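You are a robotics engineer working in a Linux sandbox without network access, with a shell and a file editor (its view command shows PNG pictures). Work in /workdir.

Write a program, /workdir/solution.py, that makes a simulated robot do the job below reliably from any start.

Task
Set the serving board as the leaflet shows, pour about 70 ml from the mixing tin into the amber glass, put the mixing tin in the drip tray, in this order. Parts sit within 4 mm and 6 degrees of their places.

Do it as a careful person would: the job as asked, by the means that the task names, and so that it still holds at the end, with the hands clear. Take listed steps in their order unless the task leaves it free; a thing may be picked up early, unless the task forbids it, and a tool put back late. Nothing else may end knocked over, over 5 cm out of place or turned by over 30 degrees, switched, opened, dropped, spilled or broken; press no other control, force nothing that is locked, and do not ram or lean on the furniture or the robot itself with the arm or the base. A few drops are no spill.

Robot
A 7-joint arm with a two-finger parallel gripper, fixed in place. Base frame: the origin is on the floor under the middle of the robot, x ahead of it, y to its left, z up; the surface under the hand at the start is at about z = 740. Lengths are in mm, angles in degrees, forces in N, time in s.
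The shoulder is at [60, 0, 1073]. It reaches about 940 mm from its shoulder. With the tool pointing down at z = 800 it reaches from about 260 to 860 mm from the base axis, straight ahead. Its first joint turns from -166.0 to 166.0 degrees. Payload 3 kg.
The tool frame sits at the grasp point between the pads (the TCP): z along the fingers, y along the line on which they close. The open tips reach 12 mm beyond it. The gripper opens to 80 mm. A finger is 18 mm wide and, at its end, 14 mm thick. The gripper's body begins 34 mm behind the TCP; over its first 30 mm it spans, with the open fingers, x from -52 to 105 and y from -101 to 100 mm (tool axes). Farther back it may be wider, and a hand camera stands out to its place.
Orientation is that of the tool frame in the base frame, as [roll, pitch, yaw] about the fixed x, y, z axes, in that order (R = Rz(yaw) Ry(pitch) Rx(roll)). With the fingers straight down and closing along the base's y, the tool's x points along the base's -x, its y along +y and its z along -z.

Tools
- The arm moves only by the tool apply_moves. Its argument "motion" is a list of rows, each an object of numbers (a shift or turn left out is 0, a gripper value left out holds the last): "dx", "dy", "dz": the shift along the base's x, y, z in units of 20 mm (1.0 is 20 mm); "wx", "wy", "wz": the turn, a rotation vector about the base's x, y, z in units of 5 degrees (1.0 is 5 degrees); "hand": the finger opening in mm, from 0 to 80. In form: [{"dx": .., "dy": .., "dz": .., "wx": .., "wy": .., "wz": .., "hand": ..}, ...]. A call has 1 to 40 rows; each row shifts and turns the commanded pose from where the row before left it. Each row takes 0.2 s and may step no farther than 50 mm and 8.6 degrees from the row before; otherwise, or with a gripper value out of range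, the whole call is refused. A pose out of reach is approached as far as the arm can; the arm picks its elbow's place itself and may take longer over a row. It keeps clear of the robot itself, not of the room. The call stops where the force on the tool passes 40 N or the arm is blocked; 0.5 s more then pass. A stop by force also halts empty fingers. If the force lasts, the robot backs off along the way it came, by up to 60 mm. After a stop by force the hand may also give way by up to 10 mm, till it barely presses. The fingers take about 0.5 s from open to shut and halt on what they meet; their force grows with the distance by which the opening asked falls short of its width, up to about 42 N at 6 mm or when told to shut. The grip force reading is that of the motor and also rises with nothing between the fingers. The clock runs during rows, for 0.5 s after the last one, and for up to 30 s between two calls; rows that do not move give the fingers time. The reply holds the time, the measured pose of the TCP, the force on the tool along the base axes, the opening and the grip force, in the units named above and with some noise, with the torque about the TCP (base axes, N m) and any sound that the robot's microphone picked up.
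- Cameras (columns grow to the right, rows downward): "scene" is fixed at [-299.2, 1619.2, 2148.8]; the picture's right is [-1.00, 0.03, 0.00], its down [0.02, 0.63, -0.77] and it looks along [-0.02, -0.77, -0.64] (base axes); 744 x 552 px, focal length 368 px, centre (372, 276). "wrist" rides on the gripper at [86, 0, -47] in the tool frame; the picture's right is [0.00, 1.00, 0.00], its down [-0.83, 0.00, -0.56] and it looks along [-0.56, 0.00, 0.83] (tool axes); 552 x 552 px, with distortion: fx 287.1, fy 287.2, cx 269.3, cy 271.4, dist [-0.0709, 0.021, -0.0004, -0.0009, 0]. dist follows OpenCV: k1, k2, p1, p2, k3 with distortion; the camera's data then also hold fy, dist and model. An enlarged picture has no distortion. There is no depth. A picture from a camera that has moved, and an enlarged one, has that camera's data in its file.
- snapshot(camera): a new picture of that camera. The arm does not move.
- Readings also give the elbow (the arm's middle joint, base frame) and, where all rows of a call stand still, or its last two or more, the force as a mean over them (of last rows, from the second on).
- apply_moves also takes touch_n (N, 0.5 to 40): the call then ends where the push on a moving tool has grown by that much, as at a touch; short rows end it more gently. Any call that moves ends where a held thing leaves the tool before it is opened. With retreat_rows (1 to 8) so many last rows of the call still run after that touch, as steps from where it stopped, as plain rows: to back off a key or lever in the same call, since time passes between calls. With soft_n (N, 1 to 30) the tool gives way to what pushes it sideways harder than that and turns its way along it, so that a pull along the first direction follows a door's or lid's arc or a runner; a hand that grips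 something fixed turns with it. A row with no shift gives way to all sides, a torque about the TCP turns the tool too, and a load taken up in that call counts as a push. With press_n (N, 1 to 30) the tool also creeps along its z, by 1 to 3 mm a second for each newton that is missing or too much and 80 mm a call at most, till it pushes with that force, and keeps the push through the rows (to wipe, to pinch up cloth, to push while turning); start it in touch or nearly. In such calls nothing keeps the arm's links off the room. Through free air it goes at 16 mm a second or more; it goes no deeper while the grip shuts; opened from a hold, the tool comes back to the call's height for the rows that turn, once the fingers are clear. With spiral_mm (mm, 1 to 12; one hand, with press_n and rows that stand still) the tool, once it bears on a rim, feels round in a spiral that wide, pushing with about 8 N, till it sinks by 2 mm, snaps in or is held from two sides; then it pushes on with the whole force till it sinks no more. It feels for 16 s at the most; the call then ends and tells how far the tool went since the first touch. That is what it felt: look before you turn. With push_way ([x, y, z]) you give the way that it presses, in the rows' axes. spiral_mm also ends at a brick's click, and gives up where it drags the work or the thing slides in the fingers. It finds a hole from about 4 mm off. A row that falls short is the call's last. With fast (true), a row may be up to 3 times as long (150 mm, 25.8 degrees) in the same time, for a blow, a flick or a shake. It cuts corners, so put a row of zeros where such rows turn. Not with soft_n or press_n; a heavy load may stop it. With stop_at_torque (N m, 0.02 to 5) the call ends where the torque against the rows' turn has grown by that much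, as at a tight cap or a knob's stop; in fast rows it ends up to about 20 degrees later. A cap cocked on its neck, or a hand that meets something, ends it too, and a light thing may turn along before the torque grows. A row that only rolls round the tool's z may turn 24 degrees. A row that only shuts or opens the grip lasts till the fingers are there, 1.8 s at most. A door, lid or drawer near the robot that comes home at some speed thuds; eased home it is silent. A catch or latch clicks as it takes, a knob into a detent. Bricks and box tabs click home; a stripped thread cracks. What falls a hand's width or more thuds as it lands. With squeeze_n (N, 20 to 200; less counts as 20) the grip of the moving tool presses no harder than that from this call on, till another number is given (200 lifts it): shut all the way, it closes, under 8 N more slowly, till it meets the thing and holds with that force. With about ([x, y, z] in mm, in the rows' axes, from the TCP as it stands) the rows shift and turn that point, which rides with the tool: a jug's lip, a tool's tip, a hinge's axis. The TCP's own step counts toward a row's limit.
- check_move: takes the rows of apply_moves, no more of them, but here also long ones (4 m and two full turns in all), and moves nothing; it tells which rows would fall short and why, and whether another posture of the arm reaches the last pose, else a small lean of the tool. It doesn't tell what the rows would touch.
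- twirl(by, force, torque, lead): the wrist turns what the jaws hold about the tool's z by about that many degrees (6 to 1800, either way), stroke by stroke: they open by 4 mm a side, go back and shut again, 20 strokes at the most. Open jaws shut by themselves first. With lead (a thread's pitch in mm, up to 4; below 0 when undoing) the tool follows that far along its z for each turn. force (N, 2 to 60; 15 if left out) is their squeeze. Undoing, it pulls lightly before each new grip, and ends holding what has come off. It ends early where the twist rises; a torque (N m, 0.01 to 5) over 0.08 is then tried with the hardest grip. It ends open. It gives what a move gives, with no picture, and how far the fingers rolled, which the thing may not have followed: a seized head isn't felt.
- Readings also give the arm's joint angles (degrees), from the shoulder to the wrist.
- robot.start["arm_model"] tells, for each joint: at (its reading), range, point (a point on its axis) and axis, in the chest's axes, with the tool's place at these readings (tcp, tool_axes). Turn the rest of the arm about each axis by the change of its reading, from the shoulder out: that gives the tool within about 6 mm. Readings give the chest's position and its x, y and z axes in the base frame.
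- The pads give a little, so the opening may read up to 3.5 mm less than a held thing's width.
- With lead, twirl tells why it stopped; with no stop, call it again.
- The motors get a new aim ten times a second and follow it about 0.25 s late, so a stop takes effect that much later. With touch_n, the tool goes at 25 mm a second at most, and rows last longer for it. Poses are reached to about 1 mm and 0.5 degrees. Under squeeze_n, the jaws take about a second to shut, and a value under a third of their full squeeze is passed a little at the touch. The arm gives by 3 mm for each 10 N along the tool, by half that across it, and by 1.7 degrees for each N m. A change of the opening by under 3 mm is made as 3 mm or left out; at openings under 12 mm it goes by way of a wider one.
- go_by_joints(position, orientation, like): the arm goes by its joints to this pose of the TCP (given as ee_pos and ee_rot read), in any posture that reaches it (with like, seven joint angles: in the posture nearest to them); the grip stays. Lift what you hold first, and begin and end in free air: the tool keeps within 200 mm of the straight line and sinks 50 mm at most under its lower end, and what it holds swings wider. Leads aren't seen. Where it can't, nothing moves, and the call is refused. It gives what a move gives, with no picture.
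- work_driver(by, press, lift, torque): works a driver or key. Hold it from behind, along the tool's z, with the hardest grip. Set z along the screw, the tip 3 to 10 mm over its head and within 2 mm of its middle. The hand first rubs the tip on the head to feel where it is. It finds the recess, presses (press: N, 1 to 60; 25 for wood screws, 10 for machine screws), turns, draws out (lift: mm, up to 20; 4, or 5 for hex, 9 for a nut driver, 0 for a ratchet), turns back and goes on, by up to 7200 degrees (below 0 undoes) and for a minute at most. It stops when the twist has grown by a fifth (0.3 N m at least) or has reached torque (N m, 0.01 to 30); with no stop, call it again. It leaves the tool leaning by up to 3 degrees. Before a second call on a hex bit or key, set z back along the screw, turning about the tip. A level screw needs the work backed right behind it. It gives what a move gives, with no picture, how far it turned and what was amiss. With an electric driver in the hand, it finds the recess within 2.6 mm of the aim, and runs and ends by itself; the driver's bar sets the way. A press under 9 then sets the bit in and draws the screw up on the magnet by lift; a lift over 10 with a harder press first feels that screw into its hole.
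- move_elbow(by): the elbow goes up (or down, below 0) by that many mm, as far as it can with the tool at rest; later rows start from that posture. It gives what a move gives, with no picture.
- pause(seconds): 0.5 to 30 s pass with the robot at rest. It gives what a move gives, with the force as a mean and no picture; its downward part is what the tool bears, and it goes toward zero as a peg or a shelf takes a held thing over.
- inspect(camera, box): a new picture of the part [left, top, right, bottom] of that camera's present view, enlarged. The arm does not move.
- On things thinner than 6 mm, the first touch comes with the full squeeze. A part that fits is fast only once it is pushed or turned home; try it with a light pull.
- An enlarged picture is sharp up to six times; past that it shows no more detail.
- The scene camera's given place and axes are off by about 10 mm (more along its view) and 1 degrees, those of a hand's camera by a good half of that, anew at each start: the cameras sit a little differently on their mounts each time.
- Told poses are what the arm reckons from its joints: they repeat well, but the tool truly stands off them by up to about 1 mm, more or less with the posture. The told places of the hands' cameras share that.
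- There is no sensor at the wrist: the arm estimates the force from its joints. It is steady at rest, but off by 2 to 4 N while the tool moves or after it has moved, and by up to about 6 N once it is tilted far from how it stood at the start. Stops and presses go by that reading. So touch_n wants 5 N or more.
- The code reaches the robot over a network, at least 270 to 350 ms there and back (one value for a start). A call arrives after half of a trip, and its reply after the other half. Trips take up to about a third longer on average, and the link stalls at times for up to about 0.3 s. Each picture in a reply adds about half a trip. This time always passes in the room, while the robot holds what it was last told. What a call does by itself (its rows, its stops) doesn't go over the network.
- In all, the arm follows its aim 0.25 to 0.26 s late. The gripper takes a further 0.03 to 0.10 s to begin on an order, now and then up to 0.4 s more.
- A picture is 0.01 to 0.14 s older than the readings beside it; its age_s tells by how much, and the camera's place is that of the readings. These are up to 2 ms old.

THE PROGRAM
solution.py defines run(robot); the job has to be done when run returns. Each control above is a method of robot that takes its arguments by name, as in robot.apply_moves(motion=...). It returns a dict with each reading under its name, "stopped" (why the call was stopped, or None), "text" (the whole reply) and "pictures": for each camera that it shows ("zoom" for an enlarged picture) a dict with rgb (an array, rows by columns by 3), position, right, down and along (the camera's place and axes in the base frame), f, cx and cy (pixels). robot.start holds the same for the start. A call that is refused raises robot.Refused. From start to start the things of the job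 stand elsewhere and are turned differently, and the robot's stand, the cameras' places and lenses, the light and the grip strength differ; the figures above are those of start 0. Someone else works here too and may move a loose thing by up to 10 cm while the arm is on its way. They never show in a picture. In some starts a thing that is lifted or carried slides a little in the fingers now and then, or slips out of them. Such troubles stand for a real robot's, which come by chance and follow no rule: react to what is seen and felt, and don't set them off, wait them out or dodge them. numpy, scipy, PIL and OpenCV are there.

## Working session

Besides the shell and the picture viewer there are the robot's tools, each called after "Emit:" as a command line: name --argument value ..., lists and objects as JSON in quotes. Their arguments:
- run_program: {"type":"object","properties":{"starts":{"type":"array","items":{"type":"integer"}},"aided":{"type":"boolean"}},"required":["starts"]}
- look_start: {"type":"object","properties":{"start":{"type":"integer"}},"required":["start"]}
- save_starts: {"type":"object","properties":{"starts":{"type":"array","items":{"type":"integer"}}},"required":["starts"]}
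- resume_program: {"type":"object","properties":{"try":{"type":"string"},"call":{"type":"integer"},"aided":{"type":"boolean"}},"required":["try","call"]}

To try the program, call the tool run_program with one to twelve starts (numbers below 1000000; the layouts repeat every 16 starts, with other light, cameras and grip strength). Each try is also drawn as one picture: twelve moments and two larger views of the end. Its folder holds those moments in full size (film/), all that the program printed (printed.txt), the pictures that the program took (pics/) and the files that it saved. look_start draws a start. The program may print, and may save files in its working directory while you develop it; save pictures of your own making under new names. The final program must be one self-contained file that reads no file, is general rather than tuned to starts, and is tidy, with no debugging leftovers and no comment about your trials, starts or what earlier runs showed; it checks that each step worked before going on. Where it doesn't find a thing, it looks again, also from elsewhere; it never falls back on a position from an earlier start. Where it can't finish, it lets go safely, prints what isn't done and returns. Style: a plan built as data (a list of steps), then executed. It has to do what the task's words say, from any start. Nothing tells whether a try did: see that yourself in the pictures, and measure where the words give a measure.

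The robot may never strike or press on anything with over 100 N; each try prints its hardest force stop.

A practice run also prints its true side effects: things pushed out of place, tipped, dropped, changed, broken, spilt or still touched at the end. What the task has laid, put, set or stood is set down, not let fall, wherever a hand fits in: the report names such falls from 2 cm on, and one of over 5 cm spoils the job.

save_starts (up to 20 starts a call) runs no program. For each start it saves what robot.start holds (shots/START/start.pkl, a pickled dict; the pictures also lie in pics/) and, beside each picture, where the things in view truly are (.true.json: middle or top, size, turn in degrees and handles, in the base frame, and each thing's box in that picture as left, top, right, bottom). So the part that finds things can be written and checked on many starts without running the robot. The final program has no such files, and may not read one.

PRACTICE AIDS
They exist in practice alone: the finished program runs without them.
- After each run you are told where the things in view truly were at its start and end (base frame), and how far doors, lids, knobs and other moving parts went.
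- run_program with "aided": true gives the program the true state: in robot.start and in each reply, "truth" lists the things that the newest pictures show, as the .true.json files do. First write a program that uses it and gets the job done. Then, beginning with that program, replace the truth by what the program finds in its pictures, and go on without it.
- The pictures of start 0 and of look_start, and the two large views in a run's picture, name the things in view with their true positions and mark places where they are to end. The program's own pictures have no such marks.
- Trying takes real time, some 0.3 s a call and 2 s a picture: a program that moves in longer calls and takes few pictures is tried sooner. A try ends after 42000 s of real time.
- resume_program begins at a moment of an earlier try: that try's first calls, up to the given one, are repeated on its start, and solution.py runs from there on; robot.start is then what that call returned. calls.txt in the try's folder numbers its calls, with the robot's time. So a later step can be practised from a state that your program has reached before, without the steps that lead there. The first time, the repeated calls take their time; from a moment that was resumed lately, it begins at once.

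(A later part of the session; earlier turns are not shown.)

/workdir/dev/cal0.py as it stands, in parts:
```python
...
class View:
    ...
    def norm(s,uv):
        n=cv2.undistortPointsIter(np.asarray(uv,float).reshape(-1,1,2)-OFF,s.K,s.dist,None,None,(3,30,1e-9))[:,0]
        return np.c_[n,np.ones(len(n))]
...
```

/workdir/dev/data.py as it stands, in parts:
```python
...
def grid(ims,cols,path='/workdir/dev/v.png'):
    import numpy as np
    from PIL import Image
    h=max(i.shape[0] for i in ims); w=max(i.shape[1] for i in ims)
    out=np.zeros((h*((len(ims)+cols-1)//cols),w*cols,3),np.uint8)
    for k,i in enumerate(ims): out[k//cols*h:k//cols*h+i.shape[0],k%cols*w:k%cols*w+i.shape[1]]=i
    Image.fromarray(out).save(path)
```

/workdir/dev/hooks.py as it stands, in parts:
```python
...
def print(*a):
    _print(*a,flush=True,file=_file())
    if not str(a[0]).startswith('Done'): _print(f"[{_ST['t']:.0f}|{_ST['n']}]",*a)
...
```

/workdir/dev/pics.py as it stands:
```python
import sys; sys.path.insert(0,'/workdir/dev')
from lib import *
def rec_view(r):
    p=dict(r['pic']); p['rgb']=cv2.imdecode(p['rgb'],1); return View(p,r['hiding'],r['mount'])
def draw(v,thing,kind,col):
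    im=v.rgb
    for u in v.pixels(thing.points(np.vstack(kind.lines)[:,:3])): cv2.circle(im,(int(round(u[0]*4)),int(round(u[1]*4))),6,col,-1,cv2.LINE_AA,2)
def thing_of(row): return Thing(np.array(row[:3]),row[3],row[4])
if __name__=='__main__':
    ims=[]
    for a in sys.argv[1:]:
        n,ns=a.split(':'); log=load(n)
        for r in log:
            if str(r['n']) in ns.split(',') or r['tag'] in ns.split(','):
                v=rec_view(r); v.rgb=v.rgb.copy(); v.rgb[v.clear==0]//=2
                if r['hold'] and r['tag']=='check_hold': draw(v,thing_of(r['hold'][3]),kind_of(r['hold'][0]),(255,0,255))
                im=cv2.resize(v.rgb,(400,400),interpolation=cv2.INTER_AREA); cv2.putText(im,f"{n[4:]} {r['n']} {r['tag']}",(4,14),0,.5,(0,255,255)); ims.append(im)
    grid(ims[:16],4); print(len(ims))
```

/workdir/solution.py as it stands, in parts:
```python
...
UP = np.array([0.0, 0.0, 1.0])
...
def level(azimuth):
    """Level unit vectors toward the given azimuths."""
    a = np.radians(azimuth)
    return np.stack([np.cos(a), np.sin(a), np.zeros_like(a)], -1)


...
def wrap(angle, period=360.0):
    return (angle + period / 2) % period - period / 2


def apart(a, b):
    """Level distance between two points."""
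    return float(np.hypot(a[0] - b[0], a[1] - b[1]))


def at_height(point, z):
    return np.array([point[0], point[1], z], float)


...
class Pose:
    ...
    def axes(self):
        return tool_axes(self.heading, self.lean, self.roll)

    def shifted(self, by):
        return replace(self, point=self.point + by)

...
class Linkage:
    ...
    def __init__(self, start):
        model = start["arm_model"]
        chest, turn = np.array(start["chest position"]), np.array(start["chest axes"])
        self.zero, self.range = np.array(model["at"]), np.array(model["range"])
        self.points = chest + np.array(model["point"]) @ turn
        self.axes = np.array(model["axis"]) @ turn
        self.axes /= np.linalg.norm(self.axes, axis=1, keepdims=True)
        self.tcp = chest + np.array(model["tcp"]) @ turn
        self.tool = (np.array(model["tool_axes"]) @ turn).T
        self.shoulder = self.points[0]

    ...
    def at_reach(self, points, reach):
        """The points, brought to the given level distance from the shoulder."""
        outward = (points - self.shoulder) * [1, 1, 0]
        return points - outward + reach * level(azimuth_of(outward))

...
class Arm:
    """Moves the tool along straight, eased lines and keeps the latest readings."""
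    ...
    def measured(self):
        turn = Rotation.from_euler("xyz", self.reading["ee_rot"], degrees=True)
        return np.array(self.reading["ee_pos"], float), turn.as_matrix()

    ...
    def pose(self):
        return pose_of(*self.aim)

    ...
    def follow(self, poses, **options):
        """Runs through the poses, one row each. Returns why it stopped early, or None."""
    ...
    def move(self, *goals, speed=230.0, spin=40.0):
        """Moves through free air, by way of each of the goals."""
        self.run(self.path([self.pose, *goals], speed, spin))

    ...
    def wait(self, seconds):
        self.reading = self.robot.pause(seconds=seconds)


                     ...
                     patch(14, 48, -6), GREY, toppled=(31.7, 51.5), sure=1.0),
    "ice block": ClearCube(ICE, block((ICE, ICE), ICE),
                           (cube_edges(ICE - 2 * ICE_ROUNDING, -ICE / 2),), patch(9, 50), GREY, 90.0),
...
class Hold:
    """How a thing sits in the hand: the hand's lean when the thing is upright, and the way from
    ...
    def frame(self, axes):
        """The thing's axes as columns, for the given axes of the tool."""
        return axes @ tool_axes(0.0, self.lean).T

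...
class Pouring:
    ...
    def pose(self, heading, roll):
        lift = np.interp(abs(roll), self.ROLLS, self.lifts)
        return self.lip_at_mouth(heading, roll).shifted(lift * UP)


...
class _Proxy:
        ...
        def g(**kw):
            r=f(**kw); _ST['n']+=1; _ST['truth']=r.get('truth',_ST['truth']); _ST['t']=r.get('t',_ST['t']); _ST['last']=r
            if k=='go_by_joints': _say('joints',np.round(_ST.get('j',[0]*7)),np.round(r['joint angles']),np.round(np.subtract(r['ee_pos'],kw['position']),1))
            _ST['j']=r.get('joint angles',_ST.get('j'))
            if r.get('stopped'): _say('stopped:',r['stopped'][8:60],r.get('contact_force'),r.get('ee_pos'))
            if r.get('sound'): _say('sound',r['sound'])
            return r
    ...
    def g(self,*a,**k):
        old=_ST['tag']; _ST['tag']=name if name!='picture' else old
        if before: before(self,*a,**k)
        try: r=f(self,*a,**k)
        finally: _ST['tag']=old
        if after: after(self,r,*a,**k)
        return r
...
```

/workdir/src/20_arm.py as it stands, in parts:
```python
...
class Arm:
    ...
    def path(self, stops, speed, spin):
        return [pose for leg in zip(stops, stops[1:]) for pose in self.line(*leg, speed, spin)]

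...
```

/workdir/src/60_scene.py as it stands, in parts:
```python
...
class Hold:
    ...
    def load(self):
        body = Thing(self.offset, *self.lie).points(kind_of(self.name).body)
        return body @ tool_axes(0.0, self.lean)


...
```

```bash
cd /workdir && for s in 2 4 6 8; do echo "== $s"; grep -E "block|jerk|rock" runs/029_start$s/printed.txt | grep -v -E "examine|take|confirm|Done|hold " | sed 's/^ *//; s/block //' | cut -c1-80 | head -48; done; cut -c1-100 runs/027_start3/printed.txt runs/028_start0/printed.txt | head -90
```

```text
== 2
[209|106] down 1.28 0.4,-3.2/-1 true 0,-3/0
[259|127] held 0.50 8.5,-0.4/3 true 9,-0/2
[263|130] held 0.93 -3.2,0.0/1 true -3,1/2
[267|133] held 0.79 3.3,1.1/3 true -1,1/2
[270|136] held 0.81 0.8,0.8/5 true -1,1/2
[293|151] down 1.28 1.8,-2.5/1 true 3,-3/2
[338|173] held 0.47 9.5,-0.2/3 true 9,-1/2
[342|176] held 0.78 -0.8,0.8/3 true -3,1/2
[368|193] down 1.39 3.2,-2.5/3 true 4,-2/3
[415|213] held 0.42 9.2,0.8/3 true 8,0/2
[419|216] held 0.41 -4.4,0.7/-1 true 5,-0/2
[423|219] held 0.46 8.1,-0.6/5 true 7,-1/2
[427|222] held 0.50 4.3,-0.2/3 true 4,0/2
[432|225] held 0.49 0.5,0.2/3 true 0,0/2
[455|240] down 1.40 0.4,-1.8/3 true 1,-1/3
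[497|265] down 1.24 -3.2,-3.2/11 true 1,-1/3 -3,-3/12
[551|289] held 0.63 7.0,1.1/13 true 8,0/2 8,0/3
[571|294] held 0.63 7.5,1.3/15 true 8,0/2 8,0/2
[591|299] held 0.64 7.0,1.1/13 true 8,0/3 8,0/2
[611|304] held 0.67 6.8,1.6/13 true 8,0/2 8,0/1
[616|307] held 0.89 6.6,-1.1/1 true 4,-1/2 4,-1/1
[621|310] held 1.00 -2.1,-0.1/1 true -2,0/2 -2,0/1
[625|313] held 0.83 3.5,0.6/1 true 1,1/2 1,1/1
[628|316] held 1.06 -4.3,0.3/1 true -4,-0/2 -4,1/1
[632|319] held 0.96 -1.7,0.5/3 true -2,0/3 -2,0/1
[637|322] held 0.98 -0.6,0.3/1 true -2,0/3 -2,0/1
[660|337] down 1.38 2.1,-1.4/1 true 1,-1/2 1,-1/1
[714|367] down 1.25 5.3,3.2/-1 true 1,-1/2 1,-1/1 5,4/0
[766|389] held 0.91 8.4,-0.1/3 true 8,-1/5 8,-1/4 8,0/4
[770|392] held 0.87 4.7,-0.1/3 true 8,0/5 4,0/4 5,1/4
[775|395] held 1.05 1.0,0.3/3 true 8,-1/5 3,-0/4 1,1/4
[800|412] down 1.25 -0.7,-2.1/3 true -7,-1/5 -4,-2/4 -1,-2/4
[845|439] down 1.40 -1.8,-2.5/-1 true -1,-3/-1
[886|457] held 0.76 9.5,0.5/3 true 8,0/2
[890|460] held 0.73 -5.7,0.6/3 true -7,1/1
[894|463] held 0.90 -6.2,0.5/1 true -6,1/1
[899|466] held 0.82 -2.1,0.2/1 true -3,0/2
[904|469] held 0.80 1.5,0.2/-1 true 1,0/2
[908|472] held 0.64 -3.5,-0.6/1 true -4,-1/2
[911|475] held 0.81 -2.0,-0.3/1 true -2,-0/2
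[916|478] held 0.89 -1.5,-0.3/1 true -1,-0/2
[921|481] held 0.83 -1.5,-0.2/1 true -2,-0/2
[926|484] held 0.80 -0.4,-0.6/1 true 0,0/2
[953|501] down 1.40 0.0,-0.7/1 true 0,-1/1
[992|525] down 1.42 1.4,-2.1/-1 true 0,-1/1 2,-2/0
[1029|551] down 1.22 3.2,5.3/11 true 0,-1/1 1,-3/-1 4,5/11
[1074|572] held 0.62 9.5,0.5/5 true 8,0/2 8,0/2 8,1/4
[1094|577] held 0.59 9.5,0.5/5 true 9,0/1 9,0/2 9,1/3
== 4
[207|108] down 1.17 0.3,2.5/5 true -0,3/3
[260|130] held 0.51 -0.2,-0.7/43 true 8,-1/-2
[280|135] held 0.50 0.4,-0.9/-43 true 8,-1/-1
[300|140] held 0.53 -2.2,0.0/43 true 8,-1/-1
[321|145] held 0.52 0.4,-0.9/-41 true 8,-1/-1
[346|161] down 1.15 -7.8,-0.7/-3 true -8,-1/-1
[390|181] held 0.48 -1.1,-1.1/43 true 8,-1/-2
[410|186] held 0.49 -1.8,-0.9/43 true 8,-1/-1
[430|191] held 0.53 -0.9,-0.4/43 true 8,-1/-0
[451|196] held 0.49 -1.4,-0.7/43 true 8,0/-1
[455|199] held 0.46 7.6,-0.8/-3 true 8,-1/-1
[459|202] held 0.69 2.2,-2.3/3 true 3,0/-1
[464|205] held 0.74 1.8,-1.4/5 true 3,-1/-1
[469|208] held 0.78 -3.6,1.6/-1 true -2,2/-1
[473|211] held 0.69 -1.1,-1.1/-1 true -0,1/-1
[478|214] held 0.57 2.1,3.8/-5 true 3,3/-1
[482|217] held 0.50 2.3,2.2/1 true 3,3/-1
[486|220] held 0.57 0.9,0.4/-1 true 3,1/-1
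[512|236] down 1.29 -2.8,-3.5/-1 true -3,-4/-1
[559|256] held 0.54 7.2,0.1/-3 true 7,-1/-1
[563|259] held 0.72 4.0,0.8/-1 true 4,1/-1
[568|262] held 0.49 1.6,2.4/1 true 1,-0/-1
[573|265] held 0.45 -0.0,-2.2/-1 true 1,-2/-1
[577|268] held 0.53 0.9,2.7/-1 true 0,4/-1
[581|271] held 0.43 0.0,3.4/-1 true 0,2/-1
[586|274] held 0.57 -0.7,-2.0/-1 true 0,-3/-1
[590|277] held 0.44 1.1,-1.1/-3 true 1,0/-1
[595|280] held 0.68 0.0,2.2/-1 true 1,0/-1
[599|283] held 0.52 0.2,0.7/-3 true 1,0/-1
[648|302] down 1.03 -0.7,-0.7/-1 true -1,-1/-1
[692|329] down 1.07 4.6,4.6/-11 true -1,-1/-1 4,4/-10
[743|351] held 0.81 8.3,-2.1/-1 true 8,-1/-3 8,-1/-2
[748|354] held 0.77 -1.6,-0.2/-3 true -1,0/-3 -2,1/-2
[752|357] held 0.88 -1.1,0.0/-3 true -2,1/-3 -2,1/-2
[777|374] down 1.28 2.5,-2.5/-3 true 2,-2/-3 2,-2/-2
[822|396] held 0.83 8.0,-1.7/-9 true 8,-1/-4 8,-1/-8
[842|401] held 0.79 7.8,-2.3/-1 true 8,-1/-3 8,-1/-3
[847|404] held 0.70 9.4,-2.1/-7 true 3,0/-3 2,-0/-3
[852|407] held 0.75 6.0,1.3/-9 true -0,1/-3 -1,0/-3
[857|410] held 0.77 -4.5,-2.2/-5 true -5,-0/-3 -6,-1/-3
[861|413] held 0.71 0.2,1.8/-3 true 1,3/-3 0,2/-3
[866|416] held 0.78 0.2,-2.7/-3 true 0,-1/-3 1,-2/-3
[870|419] held 0.71 6.5,-0.7/-9 true 0,1/-3 0,1/-3
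[874|422] held 0.79 -4.0,0.3/-5 true -2,2/-3 -3,2/-3
[878|425] held 0.79 0.7,-0.2/-5 true 2,1/-3 2,1/-3
[902|441] down 1.38 -1.1,-1.8/-3 true -1,-1/-3 -1,-1/-3
[948|467] down 1.11 4.9,2.1/3 true -1,-1/-3 -1,-1/-3 5,2/2
[1000|490] held 0.68 8.7,-1.9/1 true 8,-1/-1 8,-1/-1 8,-1/-2
== 6
[215|109] down 1.22 3.1,0.6/0 true 3,0/-0
[266|131] held 0.45 3.2,-0.4/1 true 9,-1/0
[271|134] held 0.42 -2.2,1.6/13 true 7,-0/0
[275|137] held 0.35 -2.0,2.3/13 true 8,-1/0
[280|140] held 0.42 3.9,-0.5/1 true 8,0/-0
[284|143] held 0.42 4.5,-7.2/-9 true 7,-0/-0
[289|146] held 0.51 1.7,-10.2/-11 true 3,6/0
[294|149] held 0.60 2.9,9.5/9 true 2,6/-1
[299|152] held 0.48 1.2,-1.0/-5 true 1,-1/-1
[304|155] held 0.52 -1.8,0.1/1 true -1,-1/-1
[308|158] held 0.44 4.0,0.2/3 true 3,-1/1
[312|161] held 0.45 -3.5,-5.7/-17 true 1,-0/1
[334|176] down 1.33 -1.4,-0.8/1 true -1,-2/1
[381|203] down 1.20 0.3,-4.2/11 true -1,-1/1 0,-4/9
[424|224] held 0.44 8.3,-0.2/5 true 9,-1/0 9,-1/2
[445|229] held 0.46 7.9,-0.4/5 true 9,1/2 9,1/2
[465|234] held 0.41 8.7,3.0/3 true 9,-0/2 9,-0/2
[469|237] held 0.66 3.9,-0.6/5 true 3,-1/2 3,-1/2
[474|240] held 0.57 3.3,-1.5/1 true 3,-1/2 3,-1/2
[480|243] held 0.67 -1.1,-0.1/3 true -1,-1/2 -1,0/2
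[504|260] down 1.24 1.5,-0.6/1 true 1,-1/2 1,-1/2
[558|288] down 1.37 3.8,1.4/3 true 1,-1/2 1,-1/2 4,2/3
[610|311] held 0.66 8.1,0.3/3 true 9,1/-3 9,1/-3 9,1/3
[614|314] held 0.77 2.9,0.0/3 true 2,0/-3 1,-0/-3 1,-0/3
[620|317] held 0.77 1.6,-0.8/1 true 3,-1/-3 1,-0/-3 2,-1/3
[626|320] held 0.96 -3.2,0.4/5 true -3,1/-3 -3,2/-3 -4,0/3
[630|323] held 0.91 -1.0,0.6/3 true -1,1/-3 -1,1/-3 -1,1/3
[655|340] down 1.22 1.5,-0.6/3 true 0,-1/-4 1,-1/2
[702|368] down 0.94 -0.9,-1.8/1 true -1,-2/-1
[741|395] down 0.80 -4.9,-0.4/-7 true -2,-7/-2 -5,0/-7
[788|417] held 0.76 8.0,-1.1/-3 true 8,-0/-2 8,-0/-2
[793|420] held 0.71 4.3,0.1/-3 true 3,0/-2 3,1/-2
[799|423] held 0.78 1.4,0.6/-3 true 1,1/-2 1,1/-2
[804|426] held 0.81 -0.7,0.3/-3 true 0,0/-2 -0,1/-2
[828|442] down 1.01 0.0,0.0/-3 true 1,1/-3 1,1/-3
[867|467] down 1.14 4.2,-3.6/13 true 1,1/-3 1,0/-3 4,-3/12
[914|489] held 0.76 8.3,-0.4/-3 true 9,0/-2 9,-1/-2 9,-1/-2
[918|492] held 0.60 4.0,-0.5/-3 true 7,1/-2 4,-1/-2 3,-1/-2
[923|495] held 0.55 1.3,-0.5/-1 true 5,1/-2 0,-1/-2 0,-1/-2
[928|498] held 0.72 -0.8,0.7/-3 true 4,2/-2 -1,1/-2 -1,1/-2
[954|515] down 1.06 -1.1,0.3/-3 true 3,1/-2 -1,1/-2 -1,1/-2
== 8
[211|108] down 1.13 2.0,7.1/-0 true 1,7/0
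[265|129] held 0.62 4.1,-3.1/-19 true 9,0/2
[285|134] held 0.64 1.0,-2.3/-21 true 9,0/3
[306|139] held 0.62 1.3,-1.6/-21 true 9,0/2
[327|144] held 0.66 7.2,-0.1/1 true 8,0/2
[332|147] held 0.82 6.6,1.2/3 true 5,1/3
[338|150] held 1.01 -4.0,0.4/1 true -4,2/2
[342|153] held 1.05 -2.4,0.6/1 true -2,1/0
[347|156] held 0.84 6.2,-0.6/-1 true 4,-1/0
[352|159] held 1.16 -6.2,1.7/1 true -6,2/0
[356|162] held 1.04 -5.5,1.4/1 true -5,2/0
[362|165] held 1.04 -4.2,0.9/1 true -4,2/0
[367|168] held 0.86 0.9,-0.7/1 true 1,-1/0
[396|184] down 1.24 -0.0,0.7/-1 true -0,1/0
[445|211] down 1.31 6.0,1.9/-5 true -1,1/1 6,2/-5
[502|234] held 0.81 8.5,0.4/-1 true 9,0/1 9,0/-3
[507|237] held 1.14 2.0,0.3/-3 true 2,-0/1 3,-1/-3
[512|240] held 1.14 0.5,0.2/-3 true 0,-1/1 0,-1/-3
[541|257] down 1.27 0.3,1.1/-1 true -0,1/2 -0,1/-2
[586|284] down 1.27 -3.6,4.2/1 true -0,1/2 -0,3/-2 -4,5/1
[640|305] held 0.98 7.6,0.1/3 true 8,0/5 8,0/5 9,0/5
[645|308] held 1.12 6.3,0.6/5 true 6,1/5 6,1/5 6,1/5
[650|311] held 1.24 0.5,0.2/5 true 1,0/5 1,0/5 1,0/5
[679|328] down 1.17 0.0,0.0/5 true -1,-0/5 -1,-1/5 -1,-1/5
[733|350] held 0.77 7.8,-0.4/3 true 9,1/1 9,1/1 9,1/1
[738|353] held 0.86 -1.5,1.0/3 true -1,2/1 -1,2/1 -1,2/1
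[742|356] held 0.83 -1.7,1.4/-1 true -0,1/1 -0,1/1 -0,1/1
[747|359] held 0.75 -1.3,0.5/1 true -2,1/1 -0,1/1 -0,1/1
[752|362] held 0.82 -0.9,0.7/-1 true -0,1/1 1,0/1 1,0/1
[782|379] down 1.21 0.7,1.4/1 true -1,2/1 -0,1/1 -0,1/1
Trouble with ice 1 into the soda glass: a move ended early (stopped in row 3: th
[854|424] down 1.22 1.8,-0.3/-0 true 2,-1/-0
[908|453] down 1.28 1.6,7.5/-0 true 1,-1/-0 2,6/0
[956|474] held 0.91 6.7,0.2/-1 true 8,-0/-3 8,-0/-2
[961|477] held 1.19 0.7,-1.3/-3 true 2,-1/-3 2,-1/-3
[966|480] held 1.21 0.9,-0.7/-3 true 2,-1/-3 2,-1/-3
[995|497] down 1.20 1.8,-0.3/-4 true 2,-1/-3 1,0/-3
[1043|525] down 1.09 2.8,2.2/8 true 2,-1/-3 1,1/-3 2,2/8
[1090|545] held 0.79 7.1,0.4/1 true 9,0/-0 9,0/1 9,0/2
[1095|548] held 0.87 -0.9,-0.5/1 true 0,-1/-0 0,-1/1 0,0/2
[1124|565] down 0.95 -0.7,-0.0/1 true 0,0/-1 0,0/-0 0,0/2
ease 32.90863743642059
start          +1,-1/+1  +5,-0/+17  +0,-3/+1 | g 0 [0, 0, -54]
rock 25 1 10   +8,+0/-0  +8,+2/+15  +8,+1/+2 | g 0 [-1, 0, -55]
rock 25 1 10   +7,+0/-2  +8,+2/+6  +8,-0/-1 | g 0 [0, 0, -54]
rock 25 1 10   +8,+1/-0  +8,+1/+2  +8,+1/+1 | g 0 [0, 0, -55]
rock 25 1 5    +7,+0/+1  +7,+0/+2  +7,+1/+2 | g 0 [0, 0, -54]
rock 25 1 5    +8,-0/-0  +8,+1/+1  +8,+1/+1 | g 0 [-1, 0, -54]
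rock 25 1 5    +8,-0/+1  +8,-0/+1  +9,-0/+1 | g 0 [-1, 0, -54]
rock 25 2 4    +7,+0/+4  +7,+0/+4  +8,+1/+5 | g 0 [0, 1, -55]
rock 25 2 4    +8,-0/+2  +8,+1/+4  +8,+1/+4 | g 0 [-1, 0, -55]
rock 25 2 4    +7,+1/+1  +7,+1/-0  +8,+1/-0 | g 0 [0, 0, -54]
jerk -1,-0 36  +1,+0/+1  +1,+0/-0  +1,+0/-0 | g 0 [-1, 0, -55]
jerk -1,-0 36  -3,+1/+1  -3,+1/+1  -4,+1/+1 | g 0 [0, 0, -55]
jerk -1,-0 38  -8,+0/+1  -9,+0/-0  -9,+0/-0 | g 0 [0, 0, -54]
jerk -1,-0 40  -8,+0/-0  -9,+0/-0  -9,+0/-0 | g 0 [0, 0, -54]
jerk 1,0 36    -3,-0/-0  -3,-0/-0  -4,+0/-0 | g 0 [0, 0, -54]
jerk 0,1 36    -3,+3/+1  -3,+3/-0  -3,+3/-0 | g 0 [0, 0, -55]
jerk -0,-1 36  -3,+1/-0  -3,+1/-0  -4,+1/-1 | g 1 [0, 0, -55]
[ -0.   1.   0. 113.   0.  66.   0.]
[ 29.   1.  31. 113.  -1.  66.   1.]
[ 12.  31.   6.  81. -50. 122. -45.]
[-18.  19.  -1. 101.  57. 104.  51.]
{'at': [-1.24, -19.49, -1.14, 115.12, -0.39, 84.38, -2.26], 'range': [[-164.0, 164.0], [-99.0, 99.0]
```

```bash
cd /workdir && cat > dev/phase.py <<'E'
import sys; sys.path.insert(0,'/workdir/dev')
from pics import *
log=load('030_start46')
print([ (r['t'],r['reading']['t']) for r in log if r['tag']=='ice_ahead'][:45])
print(log[-1]['reading'])
E
python dev/phase.py; sed -n 280,300p runs/030_start46/calls.txt | cut -c1-200
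```

```text
[(328.7, 328.7), (540.1, 540.1), (551.6, 551.6), (564.1, 564.1), (576.5, 576.5), (589.0, 589.0), (602.2, 602.2), (614.7, 614.7), (626.5, 626.5), (638.2, 638.2), (650.7, 650.7), (663.2, 663.2), (675.1, 675.1), (687.3, 687.3), (700.5, 700.5), (784.8, 784.8), (796.1, 796.1), (807.6, 807.6), (819.1, 819.1), (830.7, 830.7), (842.0, 842.0), (853.4, 853.4), (865.0, 865.0), (876.5, 876.5), (888.0, 888.0), (899.5, 899.5), (910.9, 910.9), (922.4, 922.4), (934.1, 934.1), (1010.3, 1010.3), (1021.5, 1021.5), (1033.2, 1033.2), (1044.9, 1044.9), (1056.6, 1056.6), (1068.3, 1068.3), (1079.8, 1079.8), (1091.4, 1091.4), (1102.9, 1102.9), (1114.2, 1114.2), (1125.7, 1125.7), (1138.0, 1138.0), (1151.2, 1151.2), (1164.3, 1164.3), (1346.4, 1346.4), (1358.8, 1358.8)]
{'stopped': None, 'text': "t: 1920.0\nee_pos: [421.9, 367.8, 987.3]\nee_rot: [179.9, 19.8, -71.5]\ncontact_force: [0.1, 0.9, 1.6]\nft_torque: [-0.36, -0.07, -0.11]\nopening: 77.8\ngripper_force: 0.0\njoint angles: [41.5, -1.6, 0.3, 136.1, 28.3, 41.1, -87.5]\nelbow: [115.1, 48.9, 1391.0]\njoints allow a turn about the tool's z of: [200.0, -120.0]\nchest position: [0.0, -0.1, 1073.0]\nchest axes: [[1.0, 0.0, 0.0], [0.0, 1.0, 0.0], [0.0, 0.0, 1.0]]", 't': 1920.0, 'ee_pos': [421.9, 367.8, 987.3], 'ee_rot': [179.9, 19.8, -71.5], 'contact_force': [0.1, 0.9, 1.6], 'ft_torque': [-0.36, -0.07, -0.11], 'opening': 77.8, 'gripper_force': 0.0, 'joint angles': [41.5, -1.6, 0.3, 136.1, 28.3, 41.1, -87.5], 'elbow': [115.1, 48.9, 1391.0], "joints allow a turn about the tool's z of": [200.0, -120.0], 'chest position': [0.0, -0.1, 1073.0], 'chest axes': [[1.0, 0.0, 0.0], [0.0, 1.0, 0.0], [0.0, 0.0, 1.0]]}
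280 501.2 s apply_moves
281 502.2 s apply_moves
282 503.9 s apply_moves
283 505.3 s apply_moves
284 505.6 s inspect
285 510.0 s apply_moves
286 518.9 s apply_moves
287 527.8 s apply_moves
288 536.6 s apply_moves
289 538.3 s apply_moves
290 540.1 s apply_moves
291 540.4 s inspect
292 541.0 s inspect
293 543.1 s apply_moves
294 548.0 s apply_moves
295 549.8 s apply_moves
296 551.6 s apply_moves
297 551.9 s inspect
298 552.6 s inspect
299 554.9 s apply_moves
300 559.7 s apply_moves
```

```bash
cd /workdir && python - <<'E'
import pickle
s=pickle.load(open('/workdir/shots/0/start.pkl','rb'))
open('/workdir/dev/model.py','w').write('\n_MODEL='+repr(s['arm_model'])+'\n')
E
cat > dev/slide0.py <<'E'

import traceback as _tb
def run(robot):
    try: _go(robot)
    except Exception: print(_tb.format_exc()[-700:])
def _setup(robot):
    class R:
        start=dict({'chest position':[0,0,1073.],'chest axes':np.eye(3),'ee_pos':[0,0,0],'ee_rot':[0,0,0]},arm_model=_MODEL); Refused=robot.Refused
        def __getattr__(s,k): return getattr(robot,k)
    arm=Arm(R()); robot.snapshot(camera='wrist'); arm.wait(0.5); arm.aim=arm.measured(); K=arm.linkage
    T=arm.reading['truth']; g=min([t for t in T if t['name'].endswith('glass')],key=lambda t:np.linalg.norm(t['centre']-arm.point)); glass=g['name']
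    here=arm.pose; lean=round(here.lean,-1)
    hold=Hold(glass,lean,14*UP)
    P=Pose(at_height(K.at_reach(here.point,min(apart(here.point,K.shoulder),600.)),1050),here.heading,lean); arm.move(P,speed=100.)
    X,Y=level(P.heading),level(P.heading+90); F=open('slide.txt','w')
    def cubes():
        T=arm.reading['truth']; g=[t for t in T if t['name']==glass][0]; pt,A=arm.measured(); A=hold.frame(A)
        cs=sorted([t for t in T if t['name']=='ice block' and np.linalg.norm(np.subtract(t['centre'],g['centre']))<50],key=lambda t:t['centre'][2])
        return np.array([[*(np.subtract(t['centre'],g['centre'])@A)[:2],wrap(t['yaw']-P.heading,90)] for t in cs])
    def note(tag,old):
        c=cubes(); print(repr((tag,old.round(1).tolist(),c.round(1).tolist())),file=F,flush=True)
    def rock(a=25,n=1,rows=10):
        old=cubes(); arm.move(P,speed=100.); t=np.arange(1,2*n*rows+1)/rows*np.pi
        arm.follow([replace(P,lean=lean+a*np.sin(x)) for x in t]); note(('rock',a,n),old)
    def jerk(s,v):
        old=cubes(); way=s*v*X; arm.move(P.shifted(-1.5*way),speed=120.)
        arm.follow([P.shifted(k*way) for k in (-1.3,-.9,-.3,.5,1.5)]); note(('jerk',s,v),old)
    def tilted(a,depth):
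        piv=P.point-depth*UP; q=replace(P,lean=lean-a); return replace(q,point=piv+q.axes@P.axes.T@(P.point-piv))
    def pulse(s,prof,depth=114.,**k):
        old=cubes()
        if np.linalg.norm(arm.pose.point-P.point)>1: arm.move(P,speed=120.)
        st=arm.follow([tilted(s*a,depth) for a in (*prof,0,0)],**k); note(('pulse',s,prof,depth),old)
        if st: print(st[:80]); arm.move(P,speed=60.)
    return arm,P,cubes,rock,jerk,pulse
E
cat > dev/slide1.py <<'E'
def _go(robot):
    arm,P,cubes,rock,jerk,pulse=_setup(robot)
    way=lambda:1 if cubes()[:,0].mean()<0 else -1
    def fresh():
        c=cubes()
        if np.ptp(c[:,0])>3 or abs(c[:,1]).max()>3 or abs(c[:,2]).max()>8: rock(25,2)
    rock(25,2)
    for rep in range(10):
        for v in (32,38): fresh(); jerk(way(),v)
        for a in (11,13,15): fresh(); pulse(way(),(a,),fast=True)
        for a in (10,12,14): fresh(); pulse(way(),(a/2,a,a/2))
E
cat > dev/slideshow.py <<'E'
import sys,numpy as np,collections
for run in sys.argv[1:]:
    D=collections.defaultdict(list); print(run)
    for l in open(f'/workdir/runs/{run}/slide.txt'):
        tag,a,b=eval(l); a,b=np.array(a),np.array(b)
        if tag[0]=='rock': D[tag].append('/'.join('%.0f'%x for x in b[:,0])); continue
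        D[(tag[0],*tag[2:])].append(('%+.0f:'%(a[0,0]*tag[1]))+'/'.join('%.0f'%x for x in (b-a)[:,0]*tag[1]))
    for k,v in D.items(): print('  ',k,' '.join(v))
E
cat src/*.py dev/model.py dev/slide0.py dev/slide1.py > solution.py && python -m py_compile solution.py
```

```text
(no output)
```

Emit:
resume_program --try "030_start46" --call 292 --aided true

```text
start 46: the program ran to its end; ended at 762 s after 115 calls; force stops 0; side effects: serve clear is still touched; picture: runs/031_start46/film.png
truly, at the start (base frame, mm): serving board middle [351.0, 520.0, 752.0], turned -44.0 degrees; amber glass middle [479.0, 552.0, 810.0], turned -10.0 degrees; soda glass middle [435.0, 628.0, 810.0], turned 136.0 degrees; ice block middle [80.0, 618.0, 758.0], turned -48.0 degrees; ice block middle [121.0, 573.0, 758.0], turned -48.0 degrees; ice block middle [124.0, 658.0, 758.0], turned -48.0 degrees; ice block middle [165.0, 614.0, 758.0], turned -48.0 degrees; ice block middle [169.0, 699.0, 758.0], turned -48.0 degrees; ice block middle [209.0, 654.0, 758.0], turned -48.0 degrees; cone strainer middle [385.0, 294.0, 758.0], turned -61.0 degrees; garnish lime middle [205.0, 468.0, 752.0], turned -77.0 degrees; mixing tin middle [465.0, 348.0, 803.0], turned -61.0 degrees; serve drips top [612.0, 472.0, 744.0], turned -124.0 degrees
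truly, at the end (base frame, mm): serving board middle [351.0, 520.0, 752.0], turned -44.0 degrees; amber glass middle [372.0, 514.0, 822.0], turned -172.0 degrees; soda glass middle [233.0, 575.0, 992.0], turned 68.0 degrees; ice block middle [225.0, 578.0, 949.0], turned -22.0 degrees; ice block middle [165.0, 614.0, 758.0], turned -48.0 degrees; ice block middle [375.0, 513.0, 836.0], turned -136.0 degrees; ice block middle [209.0, 654.0, 758.0], turned -48.0 degrees; cone strainer middle [385.0, 294.0, 758.0], turned -61.0 degrees; garnish lime middle [205.0, 468.0, 752.0], turned -77.0 degrees; mixing tin middle [465.0, 348.0, 803.0], turned -61.0 degrees; serve drips top [612.0, 472.0, 744.0], turned -124.0 degrees; ice tray middle [145.0, 636.0, 744.0], turned -48.0 degrees; strainer rest middle [340.0, 337.0, 760.0], turned -45.0 degrees
```

```bash
cd /workdir; cat runs/031_start46/printed.txt | head; python dev/slideshow.py 031_start46
```

```text
031_start46
   ('rock', 25, 2) 8
   ('jerk', 32) -8:1 -8:1 -8:6 -8:4 -8:2 -8:0 -8:1 -7:1 -7:-0 -8:1
   ('jerk', 38) -7:2 -7:5 -1:2 -3:3 -6:1 -8:4 -7:3 -6:4 -7:1 -7:7
   ('pulse', (11,), 114.0) -4:11 -2:8 -1:7 -0:6 -5:10 -4:9 -3:10 -2:6 -6:7 -0:8
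   ('pulse', (13,), 114.0) -6:13 -6:13 -6:11 -6:13 -6:12 -5:11 -7:13 -4:10 -2:8 -8:14
   ('pulse', (15,), 114.0) -6:12 -6:11 -5:11 -6:12 -6:11 -6:12 -6:11 -6:11 -7:14 -6:12
   ('pulse', (5.0, 10, 5.0), 114.0) -5:11 -5:12 -6:14 -5:12 -5:12 -5:12 -5:11 -5:13 -7:12 -6:8
   ('pulse', (6.0, 12, 6.0), 114.0) -5:13 -7:14 -8:14 -7:14 -7:14 -7:12 -6:15 -8:13 -5:14 -2:9
   ('pulse', (7.0, 14, 7.0), 114.0) -8:15 -8:15 -7:14 -8:16 -7:15 -5:13 -9:16 -5:12 -9:17 -8:16
```

```bash
cd /workdir && cat > dev/slide1.py <<'E'
def _go(robot):
    arm,P,cubes,rock,jerk,pulse=_setup(robot)
    way=lambda:1 if cubes()[:,0].mean()<0 else -1
    def fresh():
        c=cubes()
        if np.ptp(c[:,0])>3 or abs(c[:,1]).max()>3 or abs(c[:,2]).max()>8: rock(25,2)
    rock(25,2)
    for rep in range(12):
        for a in (7,8,9,10): fresh(); pulse(way(),(a,),fast=True)
        for a in (6,7,8,9): fresh(); pulse(way(),(a/2,a,a/2))
        for a in (9,10,11): rock(18,1,5); pulse(way(),(a,),100.,fast=True)
E
cat src/*.py dev/model.py dev/slide0.py dev/slide1.py > solution.py && python -m py_compile solution.py
```

```text
(no output)
```

Emit:
resume_program --try "030_start46" --call 292 --aided true

```text
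start 46: the program ran to its end; ended at 568 s after 15 calls; force stops 0; side effects: serve clear is still touched; picture: runs/032_start46/film.png
truly, at the start (base frame, mm): serving board middle [351.0, 520.0, 752.0], turned -44.0 degrees; amber glass middle [479.0, 552.0, 810.0], turned -10.0 degrees; soda glass middle [435.0, 628.0, 810.0], turned 136.0 degrees; ice block middle [80.0, 618.0, 758.0], turned -48.0 degrees; ice block middle [121.0, 573.0, 758.0], turned -48.0 degrees; ice block middle [124.0, 658.0, 758.0], turned -48.0 degrees; ice block middle [165.0, 614.0, 758.0], turned -48.0 degrees; ice block middle [169.0, 699.0, 758.0], turned -48.0 degrees; ice block middle [209.0, 654.0, 758.0], turned -48.0 degrees; cone strainer middle [385.0, 294.0, 758.0], turned -61.0 degrees; garnish lime middle [205.0, 468.0, 752.0], turned -77.0 degrees; mixing tin middle [465.0, 348.0, 803.0], turned -61.0 degrees; serve drips top [612.0, 472.0, 744.0], turned -124.0 degrees
truly, at the end (base frame, mm): serving board middle [351.0, 520.0, 752.0], turned -44.0 degrees; amber glass middle [372.0, 514.0, 822.0], turned -172.0 degrees; soda glass middle [232.0, 575.0, 992.0], turned 68.0 degrees; ice block middle [239.0, 573.0, 949.0], turned -20.0 degrees; ice block middle [165.0, 614.0, 758.0], turned -48.0 degrees; ice block middle [375.0, 513.0, 836.0], turned -136.0 degrees; ice block middle [209.0, 654.0, 758.0], turned -48.0 degrees; cone strainer middle [385.0, 294.0, 758.0], turned -61.0 degrees; garnish lime middle [205.0, 468.0, 752.0], turned -77.0 degrees; mixing tin middle [465.0, 348.0, 803.0], turned -61.0 degrees; serve drips top [612.0, 472.0, 744.0], turned -124.0 degrees; ice tray middle [145.0, 636.0, 744.0], turned -48.0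 degrees; strainer rest middle [340.0, 337.0, 760.0], turned -45.0 degrees
 rock(18,1,5); pulse(way(),(a,),100.,fast=True)
                        ~~~~^^^^^^^^
  File "solution.py", line 1816, in rock
    arm.follow([replace(P,lean=lean+a*np.sin(x)) for x in t]); note(('rock',a,n),old)
    ~~~~~~~~~~^^^^^^^^^^^^^^^^^^^^^^^^^^^^^^^^^^^^^^^^^^^^^^^
  File "solution.py", line 256, in follow
    self.reading = self.robot.apply_moves(motion=rows, **options)
                   ~~~~~~~~~~~~~~~~~~~~~~^^^^^^^^^^^^^^^^^^^^^^^^
           ~~~~~~~~~~~~^^
Refused: row 1 steps farther than a row can; nothing moved
```

Emit:
resume_program --try "030_start41" --call 477 --aided true

```text
start 41: the program ran to its end; ended at 1013 s after 19 calls; force stops 0; side effects: serve amber is still touched; picture: runs/033_start41/film.png
truly, at the start (base frame, mm): serving board middle [559.0, 199.0, 752.0], turned -41.0 degrees; amber glass middle [767.0, 269.0, 810.0], turned 32.0 degrees; soda glass middle [528.0, 561.0, 810.0], turned -27.0 degrees; ice block middle [277.0, 296.0, 758.0], turned -41.0 degrees; ice block middle [322.0, 256.0, 758.0], turned -41.0 degrees; ice block middle [317.0, 341.0, 758.0], turned -41.0 degrees; ice block middle [362.0, 301.0, 758.0], turned -41.0 degrees; ice block middle [356.0, 386.0, 758.0], turned -41.0 degrees; ice block middle [401.0, 346.0, 758.0], turned -41.0 degrees; cone strainer middle [681.0, 60.0, 762.0], turned -52.0 degrees; garnish lime middle [526.0, 77.0, 752.0], turned -146.0 degrees; mixing tin middle [621.0, 372.0, 803.0], turned -110.0 degrees; serve drips top [859.0, 149.0, 744.0], turned -26.0 degrees
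truly, at the end (base frame, mm): serving board middle [559.0, 199.0, 752.0], turned -41.0 degrees; amber glass middle [600.0, 137.0, 993.0], turned 170.0 degrees; soda glass middle [505.0, 258.0, 822.0], turned 172.0 degrees; ice block middle [277.0, 296.0, 758.0], turned -41.0 degrees; ice block middle [322.0, 256.0, 758.0], turned -41.0 degrees; ice block middle [604.0, 130.0, 1007.0], turned -160.0 degrees; ice block middle [362.0, 301.0, 758.0], turned -41.0 degrees; ice block middle [603.0, 130.0, 949.0], turned -159.0 degrees; ice block middle [603.0, 130.0, 978.0], turned 110.0 degrees; cone strainer middle [681.0, 60.0, 762.0], turned -52.0 degrees; garnish lime middle [526.0, 77.0, 752.0], turned -146.0 degrees; mixing tin middle [621.0, 372.0, 803.0], turned -110.0 degrees; serve drips top [859.0, 149.0, 744.0], turned -26.0 degrees; strainer rest middle [629.0, -7.0, 760.0], turned -45.0 degrees; drip tray middle [859.0, 149.0, 746.0], turned -26.0 degrees; bitters box middle [813.0, -42.0, 756.0], turned -45.0 degrees
 rock(18,1,5); pulse(way(),(a,),100.,fast=True)
                        ~~~~^^^^^^^^
  File "solution.py", line 1816, in rock
    arm.follow([replace(P,lean=lean+a*np.sin(x)) for x in t]); note(('rock',a,n),old)
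    ~~~~~~~~~~^^^^^^^^^^^^^^^^^^^^^^^^^^^^^^^^^^^^^^^^^^^^^^^
  File "solution.py", line 256, in follow
    self.reading = self.robot.apply_moves(motion=rows, **options)
                   ~~~~~~~~~~~~~~~~~~~~~~^^^^^^^^^^^^^^^^^^^^^^^^
           ~~~~~~~~~~~~^^
Refused: row 1 steps farther than a row can; nothing moved
```

```bash
cd /workdir; ls runs | tail -3; python dev/slideshow.py $(ls runs | grep -E '^03[23]')
```

```text
031_start46
032_start46
033_start41
032_start46
   ('rock', 25, 2) 8
   ('pulse', (7,), 114.0) -8:8
   ('pulse', (8,), 114.0) -0:8
   ('pulse', (9,), 114.0) -8:5
   ('pulse', (10,), 114.0) -2:8
   ('pulse', (3.0, 6, 3.0), 114.0) -6:3
   ('pulse', (3.5, 7, 3.5), 114.0) -2:5
   ('pulse', (4.0, 8, 4.0), 114.0) -3:7
   ('pulse', (4.5, 9, 4.5), 114.0) -4:11
033_start41
   ('rock', 25, 2) 9/9/8 8/8/9 8/8/8
   ('pulse', (7,), 114.0) -9:9/10/13
   ('pulse', (8,), 114.0) -8:15/15/16
   ('pulse', (9,), 114.0) -6:14/14/14
   ('pulse', (10,), 114.0) -8:13/13/10
   ('pulse', (3.0, 6, 3.0), 114.0) -6:1/4/4
   ('pulse', (3.5, 7, 3.5), 114.0) -8:11/11/11
   ('pulse', (4.0, 8, 4.0), 114.0) -3:11/11/11
   ('pulse', (4.5, 9, 4.5), 114.0) -8:15/15/16
```

```bash
cd /workdir && cat > dev/slide1.py <<'E'
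def _go(robot):
    arm,P,cubes,rock,jerk,pulse=_setup(robot)
    way=lambda:1 if cubes()[:,0].mean()<0 else -1
    def fresh():
        c=cubes()
        if np.ptp(c[:,0])>3 or abs(c[:,1]).max()>3 or abs(c[:,2]).max()>8: rock(25,1)
    rock(25,2)
    for rep in range(10):
        for a in (4,5,6,7): fresh(); pulse(way(),(a,))
        for a in (5.5,6,6.5,7): fresh(); pulse(way(),(a/2,a,a/2))
        for a in (6,7): rock(25,1); pulse(way(),(a,))
        for a in (6.5,): rock(25,1); pulse(way(),(a/2,a,a/2))
E
cat src/*.py dev/model.py dev/slide0.py dev/slide1.py > solution.py && python -m py_compile solution.py
```

```text
(no output)
```

Emit:
resume_program --try "030_start46" --call 292 --aided true

```text
start 46: the program ran to its end; ended at 916 s after 175 calls; force stops 0; side effects: serve clear is still touched; picture: runs/034_start46/film.png
truly, at the start (base frame, mm): serving board middle [351.0, 520.0, 752.0], turned -44.0 degrees; amber glass middle [479.0, 552.0, 810.0], turned -10.0 degrees; soda glass middle [435.0, 628.0, 810.0], turned 136.0 degrees; ice block middle [80.0, 618.0, 758.0], turned -48.0 degrees; ice block middle [121.0, 573.0, 758.0], turned -48.0 degrees; ice block middle [124.0, 658.0, 758.0], turned -48.0 degrees; ice block middle [165.0, 614.0, 758.0], turned -48.0 degrees; ice block middle [169.0, 699.0, 758.0], turned -48.0 degrees; ice block middle [209.0, 654.0, 758.0], turned -48.0 degrees; cone strainer middle [385.0, 294.0, 758.0], turned -61.0 degrees; garnish lime middle [205.0, 468.0, 752.0], turned -77.0 degrees; mixing tin middle [465.0, 348.0, 803.0], turned -61.0 degrees; serve drips top [612.0, 472.0, 744.0], turned -124.0 degrees
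truly, at the end (base frame, mm): serving board middle [351.0, 520.0, 752.0], turned -44.0 degrees; amber glass middle [372.0, 514.0, 822.0], turned -172.0 degrees; soda glass middle [231.0, 576.0, 992.0], turned 69.0 degrees; ice block middle [237.0, 573.0, 948.0], turned -24.0 degrees; ice block middle [165.0, 614.0, 758.0], turned -48.0 degrees; ice block middle [375.0, 513.0, 836.0], turned -136.0 degrees; ice block middle [209.0, 654.0, 758.0], turned -48.0 degrees; cone strainer middle [385.0, 294.0, 758.0], turned -61.0 degrees; garnish lime middle [205.0, 468.0, 752.0], turned -77.0 degrees; mixing tin middle [465.0, 348.0, 803.0], turned -61.0 degrees; serve drips top [612.0, 472.0, 744.0], turned -124.0 degrees; ice tray middle [145.0, 636.0, 744.0], turned -48.0 degrees; strainer rest middle [340.0, 337.0, 760.0], turned -45.0 degrees
```

Emit:
resume_program --try "030_start41" --call 477 --aided true

```text
start 41: the program ran to its end; ended at 1355 s after 181 calls; force stops 0; side effects: serve amber is still touched; picture: runs/035_start41/film.png
truly, at the start (base frame, mm): serving board middle [559.0, 199.0, 752.0], turned -41.0 degrees; amber glass middle [767.0, 269.0, 810.0], turned 32.0 degrees; soda glass middle [528.0, 561.0, 810.0], turned -27.0 degrees; ice block middle [277.0, 296.0, 758.0], turned -41.0 degrees; ice block middle [322.0, 256.0, 758.0], turned -41.0 degrees; ice block middle [317.0, 341.0, 758.0], turned -41.0 degrees; ice block middle [362.0, 301.0, 758.0], turned -41.0 degrees; ice block middle [356.0, 386.0, 758.0], turned -41.0 degrees; ice block middle [401.0, 346.0, 758.0], turned -41.0 degrees; cone strainer middle [681.0, 60.0, 762.0], turned -52.0 degrees; garnish lime middle [526.0, 77.0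, 752.0], turned -146.0 degrees; mixing tin middle [621.0, 372.0, 803.0], turned -110.0 degrees; serve drips top [859.0, 149.0, 744.0], turned -26.0 degrees
truly, at the end (base frame, mm): serving board middle [559.0, 199.0, 752.0], turned -41.0 degrees; amber glass middle [599.0, 139.0, 992.0], turned 162.0 degrees; soda glass middle [505.0, 258.0, 822.0], turned 172.0 degrees; ice block middle [277.0, 296.0, 758.0], turned -41.0 degrees; ice block middle [322.0, 256.0, 758.0], turned -41.0 degrees; ice block middle [597.0, 145.0, 1007.0], turned -162.0 degrees; ice block middle [362.0, 301.0, 758.0], turned -41.0 degrees; ice block middle [597.0, 145.0, 978.0], turned 108.0 degrees; cone strainer middle [681.0, 60.0, 762.0], turned -52.0 degrees; garnish lime middle [526.0, 77.0, 752.0], turned -146.0 degrees; mixing tin middle [621.0, 372.0, 803.0], turned -110.0 degrees; serve drips top [859.0, 149.0, 744.0], turned -26.0 degrees; strainer rest middle [629.0, -7.0, 760.0], turned -45.0 degrees; drip tray middle [859.0, 149.0, 746.0], turned -26.0 degrees; bitters box middle [813.0, -42.0, 756.0], turned -45.0 degrees; whiskey stones box middle [735.0, -120.0, 753.0], turned -45.0 degrees
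```

```bash
cd /workdir; ls runs | tail -3; python dev/slideshow.py $(ls runs | tail -2)
```

```text
033_start41
034_start46
035_start41
034_start46
   ('rock', 25, 2) 8
   ('pulse', (4,), 114.0) -8:0 -4:0 -7:1 -6:0 -6:-1 -4:-0 -5:1 -5:-0 -4:0 -4:1
   ('pulse', (5,), 114.0) -8:2 -4:1 -5:2 -5:3 -6:2 -4:3 -4:2 -5:3 -4:2 -3:1
   ('pulse', (6,), 114.0) -5:3 -8:2 -2:4 -8:2 -4:3 -8:5 -2:4 -8:4 -4:0 -8:2 -1:4 -7:4 -2:2 -8:3 -2:3 -8:3 -2:5 -8:3 -2:1 -7:2
   ('pulse', (7,), 114.0) -3:4 -8:5 -2:10 -8:4 -1:7 -8:4 -2:5 -8:3 -4:6 -8:5 -3:7 -8:7 -0:4 -8:3 -0:6 -8:3 -2:5 -8:2 -1:6 -7:8
   ('pulse', (2.75, 5.5, 2.75), 114.0) -1:3 -7:1 -6:2 -4:2 -1:1 -4:-0 -4:2 -6:1 -3:2 -4:1
   ('pulse', (3.0, 6, 3.0), 114.0) -2:3 -6:2 -4:3 -1:2 -0:5 -4:1 -2:4 -4:4 -1:3 -3:4
   ('pulse', (3.25, 6.5, 3.25), 114.0) -1:8 -8:4 -4:6 -8:1 -0:6 -8:2 -0:4 -8:2 -5:5 -8:3 -3:5 -8:2 -2:2 -8:2 -1:1 -7:2 -2:5 -8:3 -1:5 -8:1
   ('pulse', (3.5, 7, 3.5), 114.0) -6:6 -2:8 -5:4 -4:4 -0:8 -2:7 -0:5 -0:8 -3:5 -4:6
   ('rock', 25, 1) 8 8 8 8 8 8 8 8 8 8 8 8 8 8 8 7 8 8 8 8 8 8 8 7 8 8 8 7 7 8
035_start41
   ('rock', 25, 2) 9/9
   ('pulse', (4,), 114.0) -9:1/1 +0:2/4 -4:2/11 -8:2/2 -2:0/1 -0:-0/-0 -6:-1/-1 -6:1/2 -5:-0/-1 -5:1/1
   ('pulse', (5,), 114.0) -8:7/7 -2:6/6 -8:7/7 -6:2/3 -1:4/4 -0:2/2 -7:7/8 -5:3/4 -5:4/4 -4:3/3
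   ('pulse', (6,), 114.0) -1:8/8 -8:7/8 -3:6/7 -8:8/8 -1:8/8 -9:10/12 -4:11/10 -8:6/6 -3:8/10 -9:9/9 -2:9/10 -8:4/5 -0:7/9 -8:4/5 -2:5/6 -9:5/5 -1:5/6 -8:5/5 -2:7/6 -8:4/5
   ('pulse', (7,), 114.0) -7:14/13 -8:8/16 -3:10/10 -8:9/14 -7:14/15 -8:15/15 -7:15/16 -7:12/15 -5:12/15 -9:8/8 -8:6/10 -9:12/16 -7:8/14 -8:8/10 -3:11/13 -8:10/13 -4:13/14 -8:8/8 -5:12/12 -8:11/15
   ('pulse', (2.75, 5.5, 2.75), 114.0) -7:8/8 -7:2/1 -7:1/1 -8:1/2 -7:5/6 +1:7/9 -9:2/2 -8:0/0 -9:1/1 -8:1/1
   ('pulse', (3.0, 6, 3.0), 114.0) -1:5/5 -5:8/9 -6:8/9 -7:5/5 -2:9/8 -8:0/0 -6:1/1 -7:4/4 -7:1/1 -6:4/4
   ('pulse', (3.25, 6.5, 3.25), 114.0) -4:9/10 -8:8/9 -3:9/9 -8:12/12 -2:10/10 -9:13/16 -1:8/9 -8:6/5 -7:2/2 -8:8/8 -8:6/6 -8:2/3 -5:4/5 -9:2/2 -3:8/9 -9:4/4 -6:2/1 -8:3/3 -2:2/2 -9:2/2
   ('pulse', (3.5, 7, 3.5), 114.0) -5:2/14 -6:14/14 -8:7/6 -7:9/10 -5:12/13 -1:6/5 -1:5/5 -4:5/14 -4:8/8 -0:9/8
   ('rock', 25, 1) 8/8 8/8 8/8 8/8 8/8 8/8 8/8 9/8 8/8 9/8 8/8 8/8 7/7 8/8 9/8 9/8 8/8 8/8 9/8 8/9 9/8 8/8 8/8 9/9 9/8 8/8 9/8 8/8 8/8 8/8 8/8 8/8 9/8
```

```bash
cd /workdir && cat > dev/big.py <<'E'
import sys; sys.path.insert(0,'/workdir/dev')
from pics import *
ims=[]
for a in sys.argv[1:]:
    n,ns=a.split(':'); log=load(n)
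    for r in log:
        if str(r['n']) in ns.split(','):
            v=rec_view(r); im=cv2.resize(v.rgb,(552,552),interpolation=cv2.INTER_AREA); cv2.putText(im,f"{n[4:]} {r['n']} {r['tag']}",(4,14),0,.5,(0,255,255)); ims.append(im)
grid(ims[:6],3); print(len(ims))
E
python dev/big.py 030_start42:1071,1077,1095 030_start45:165,207 030_start44:233
```

```text
6
```

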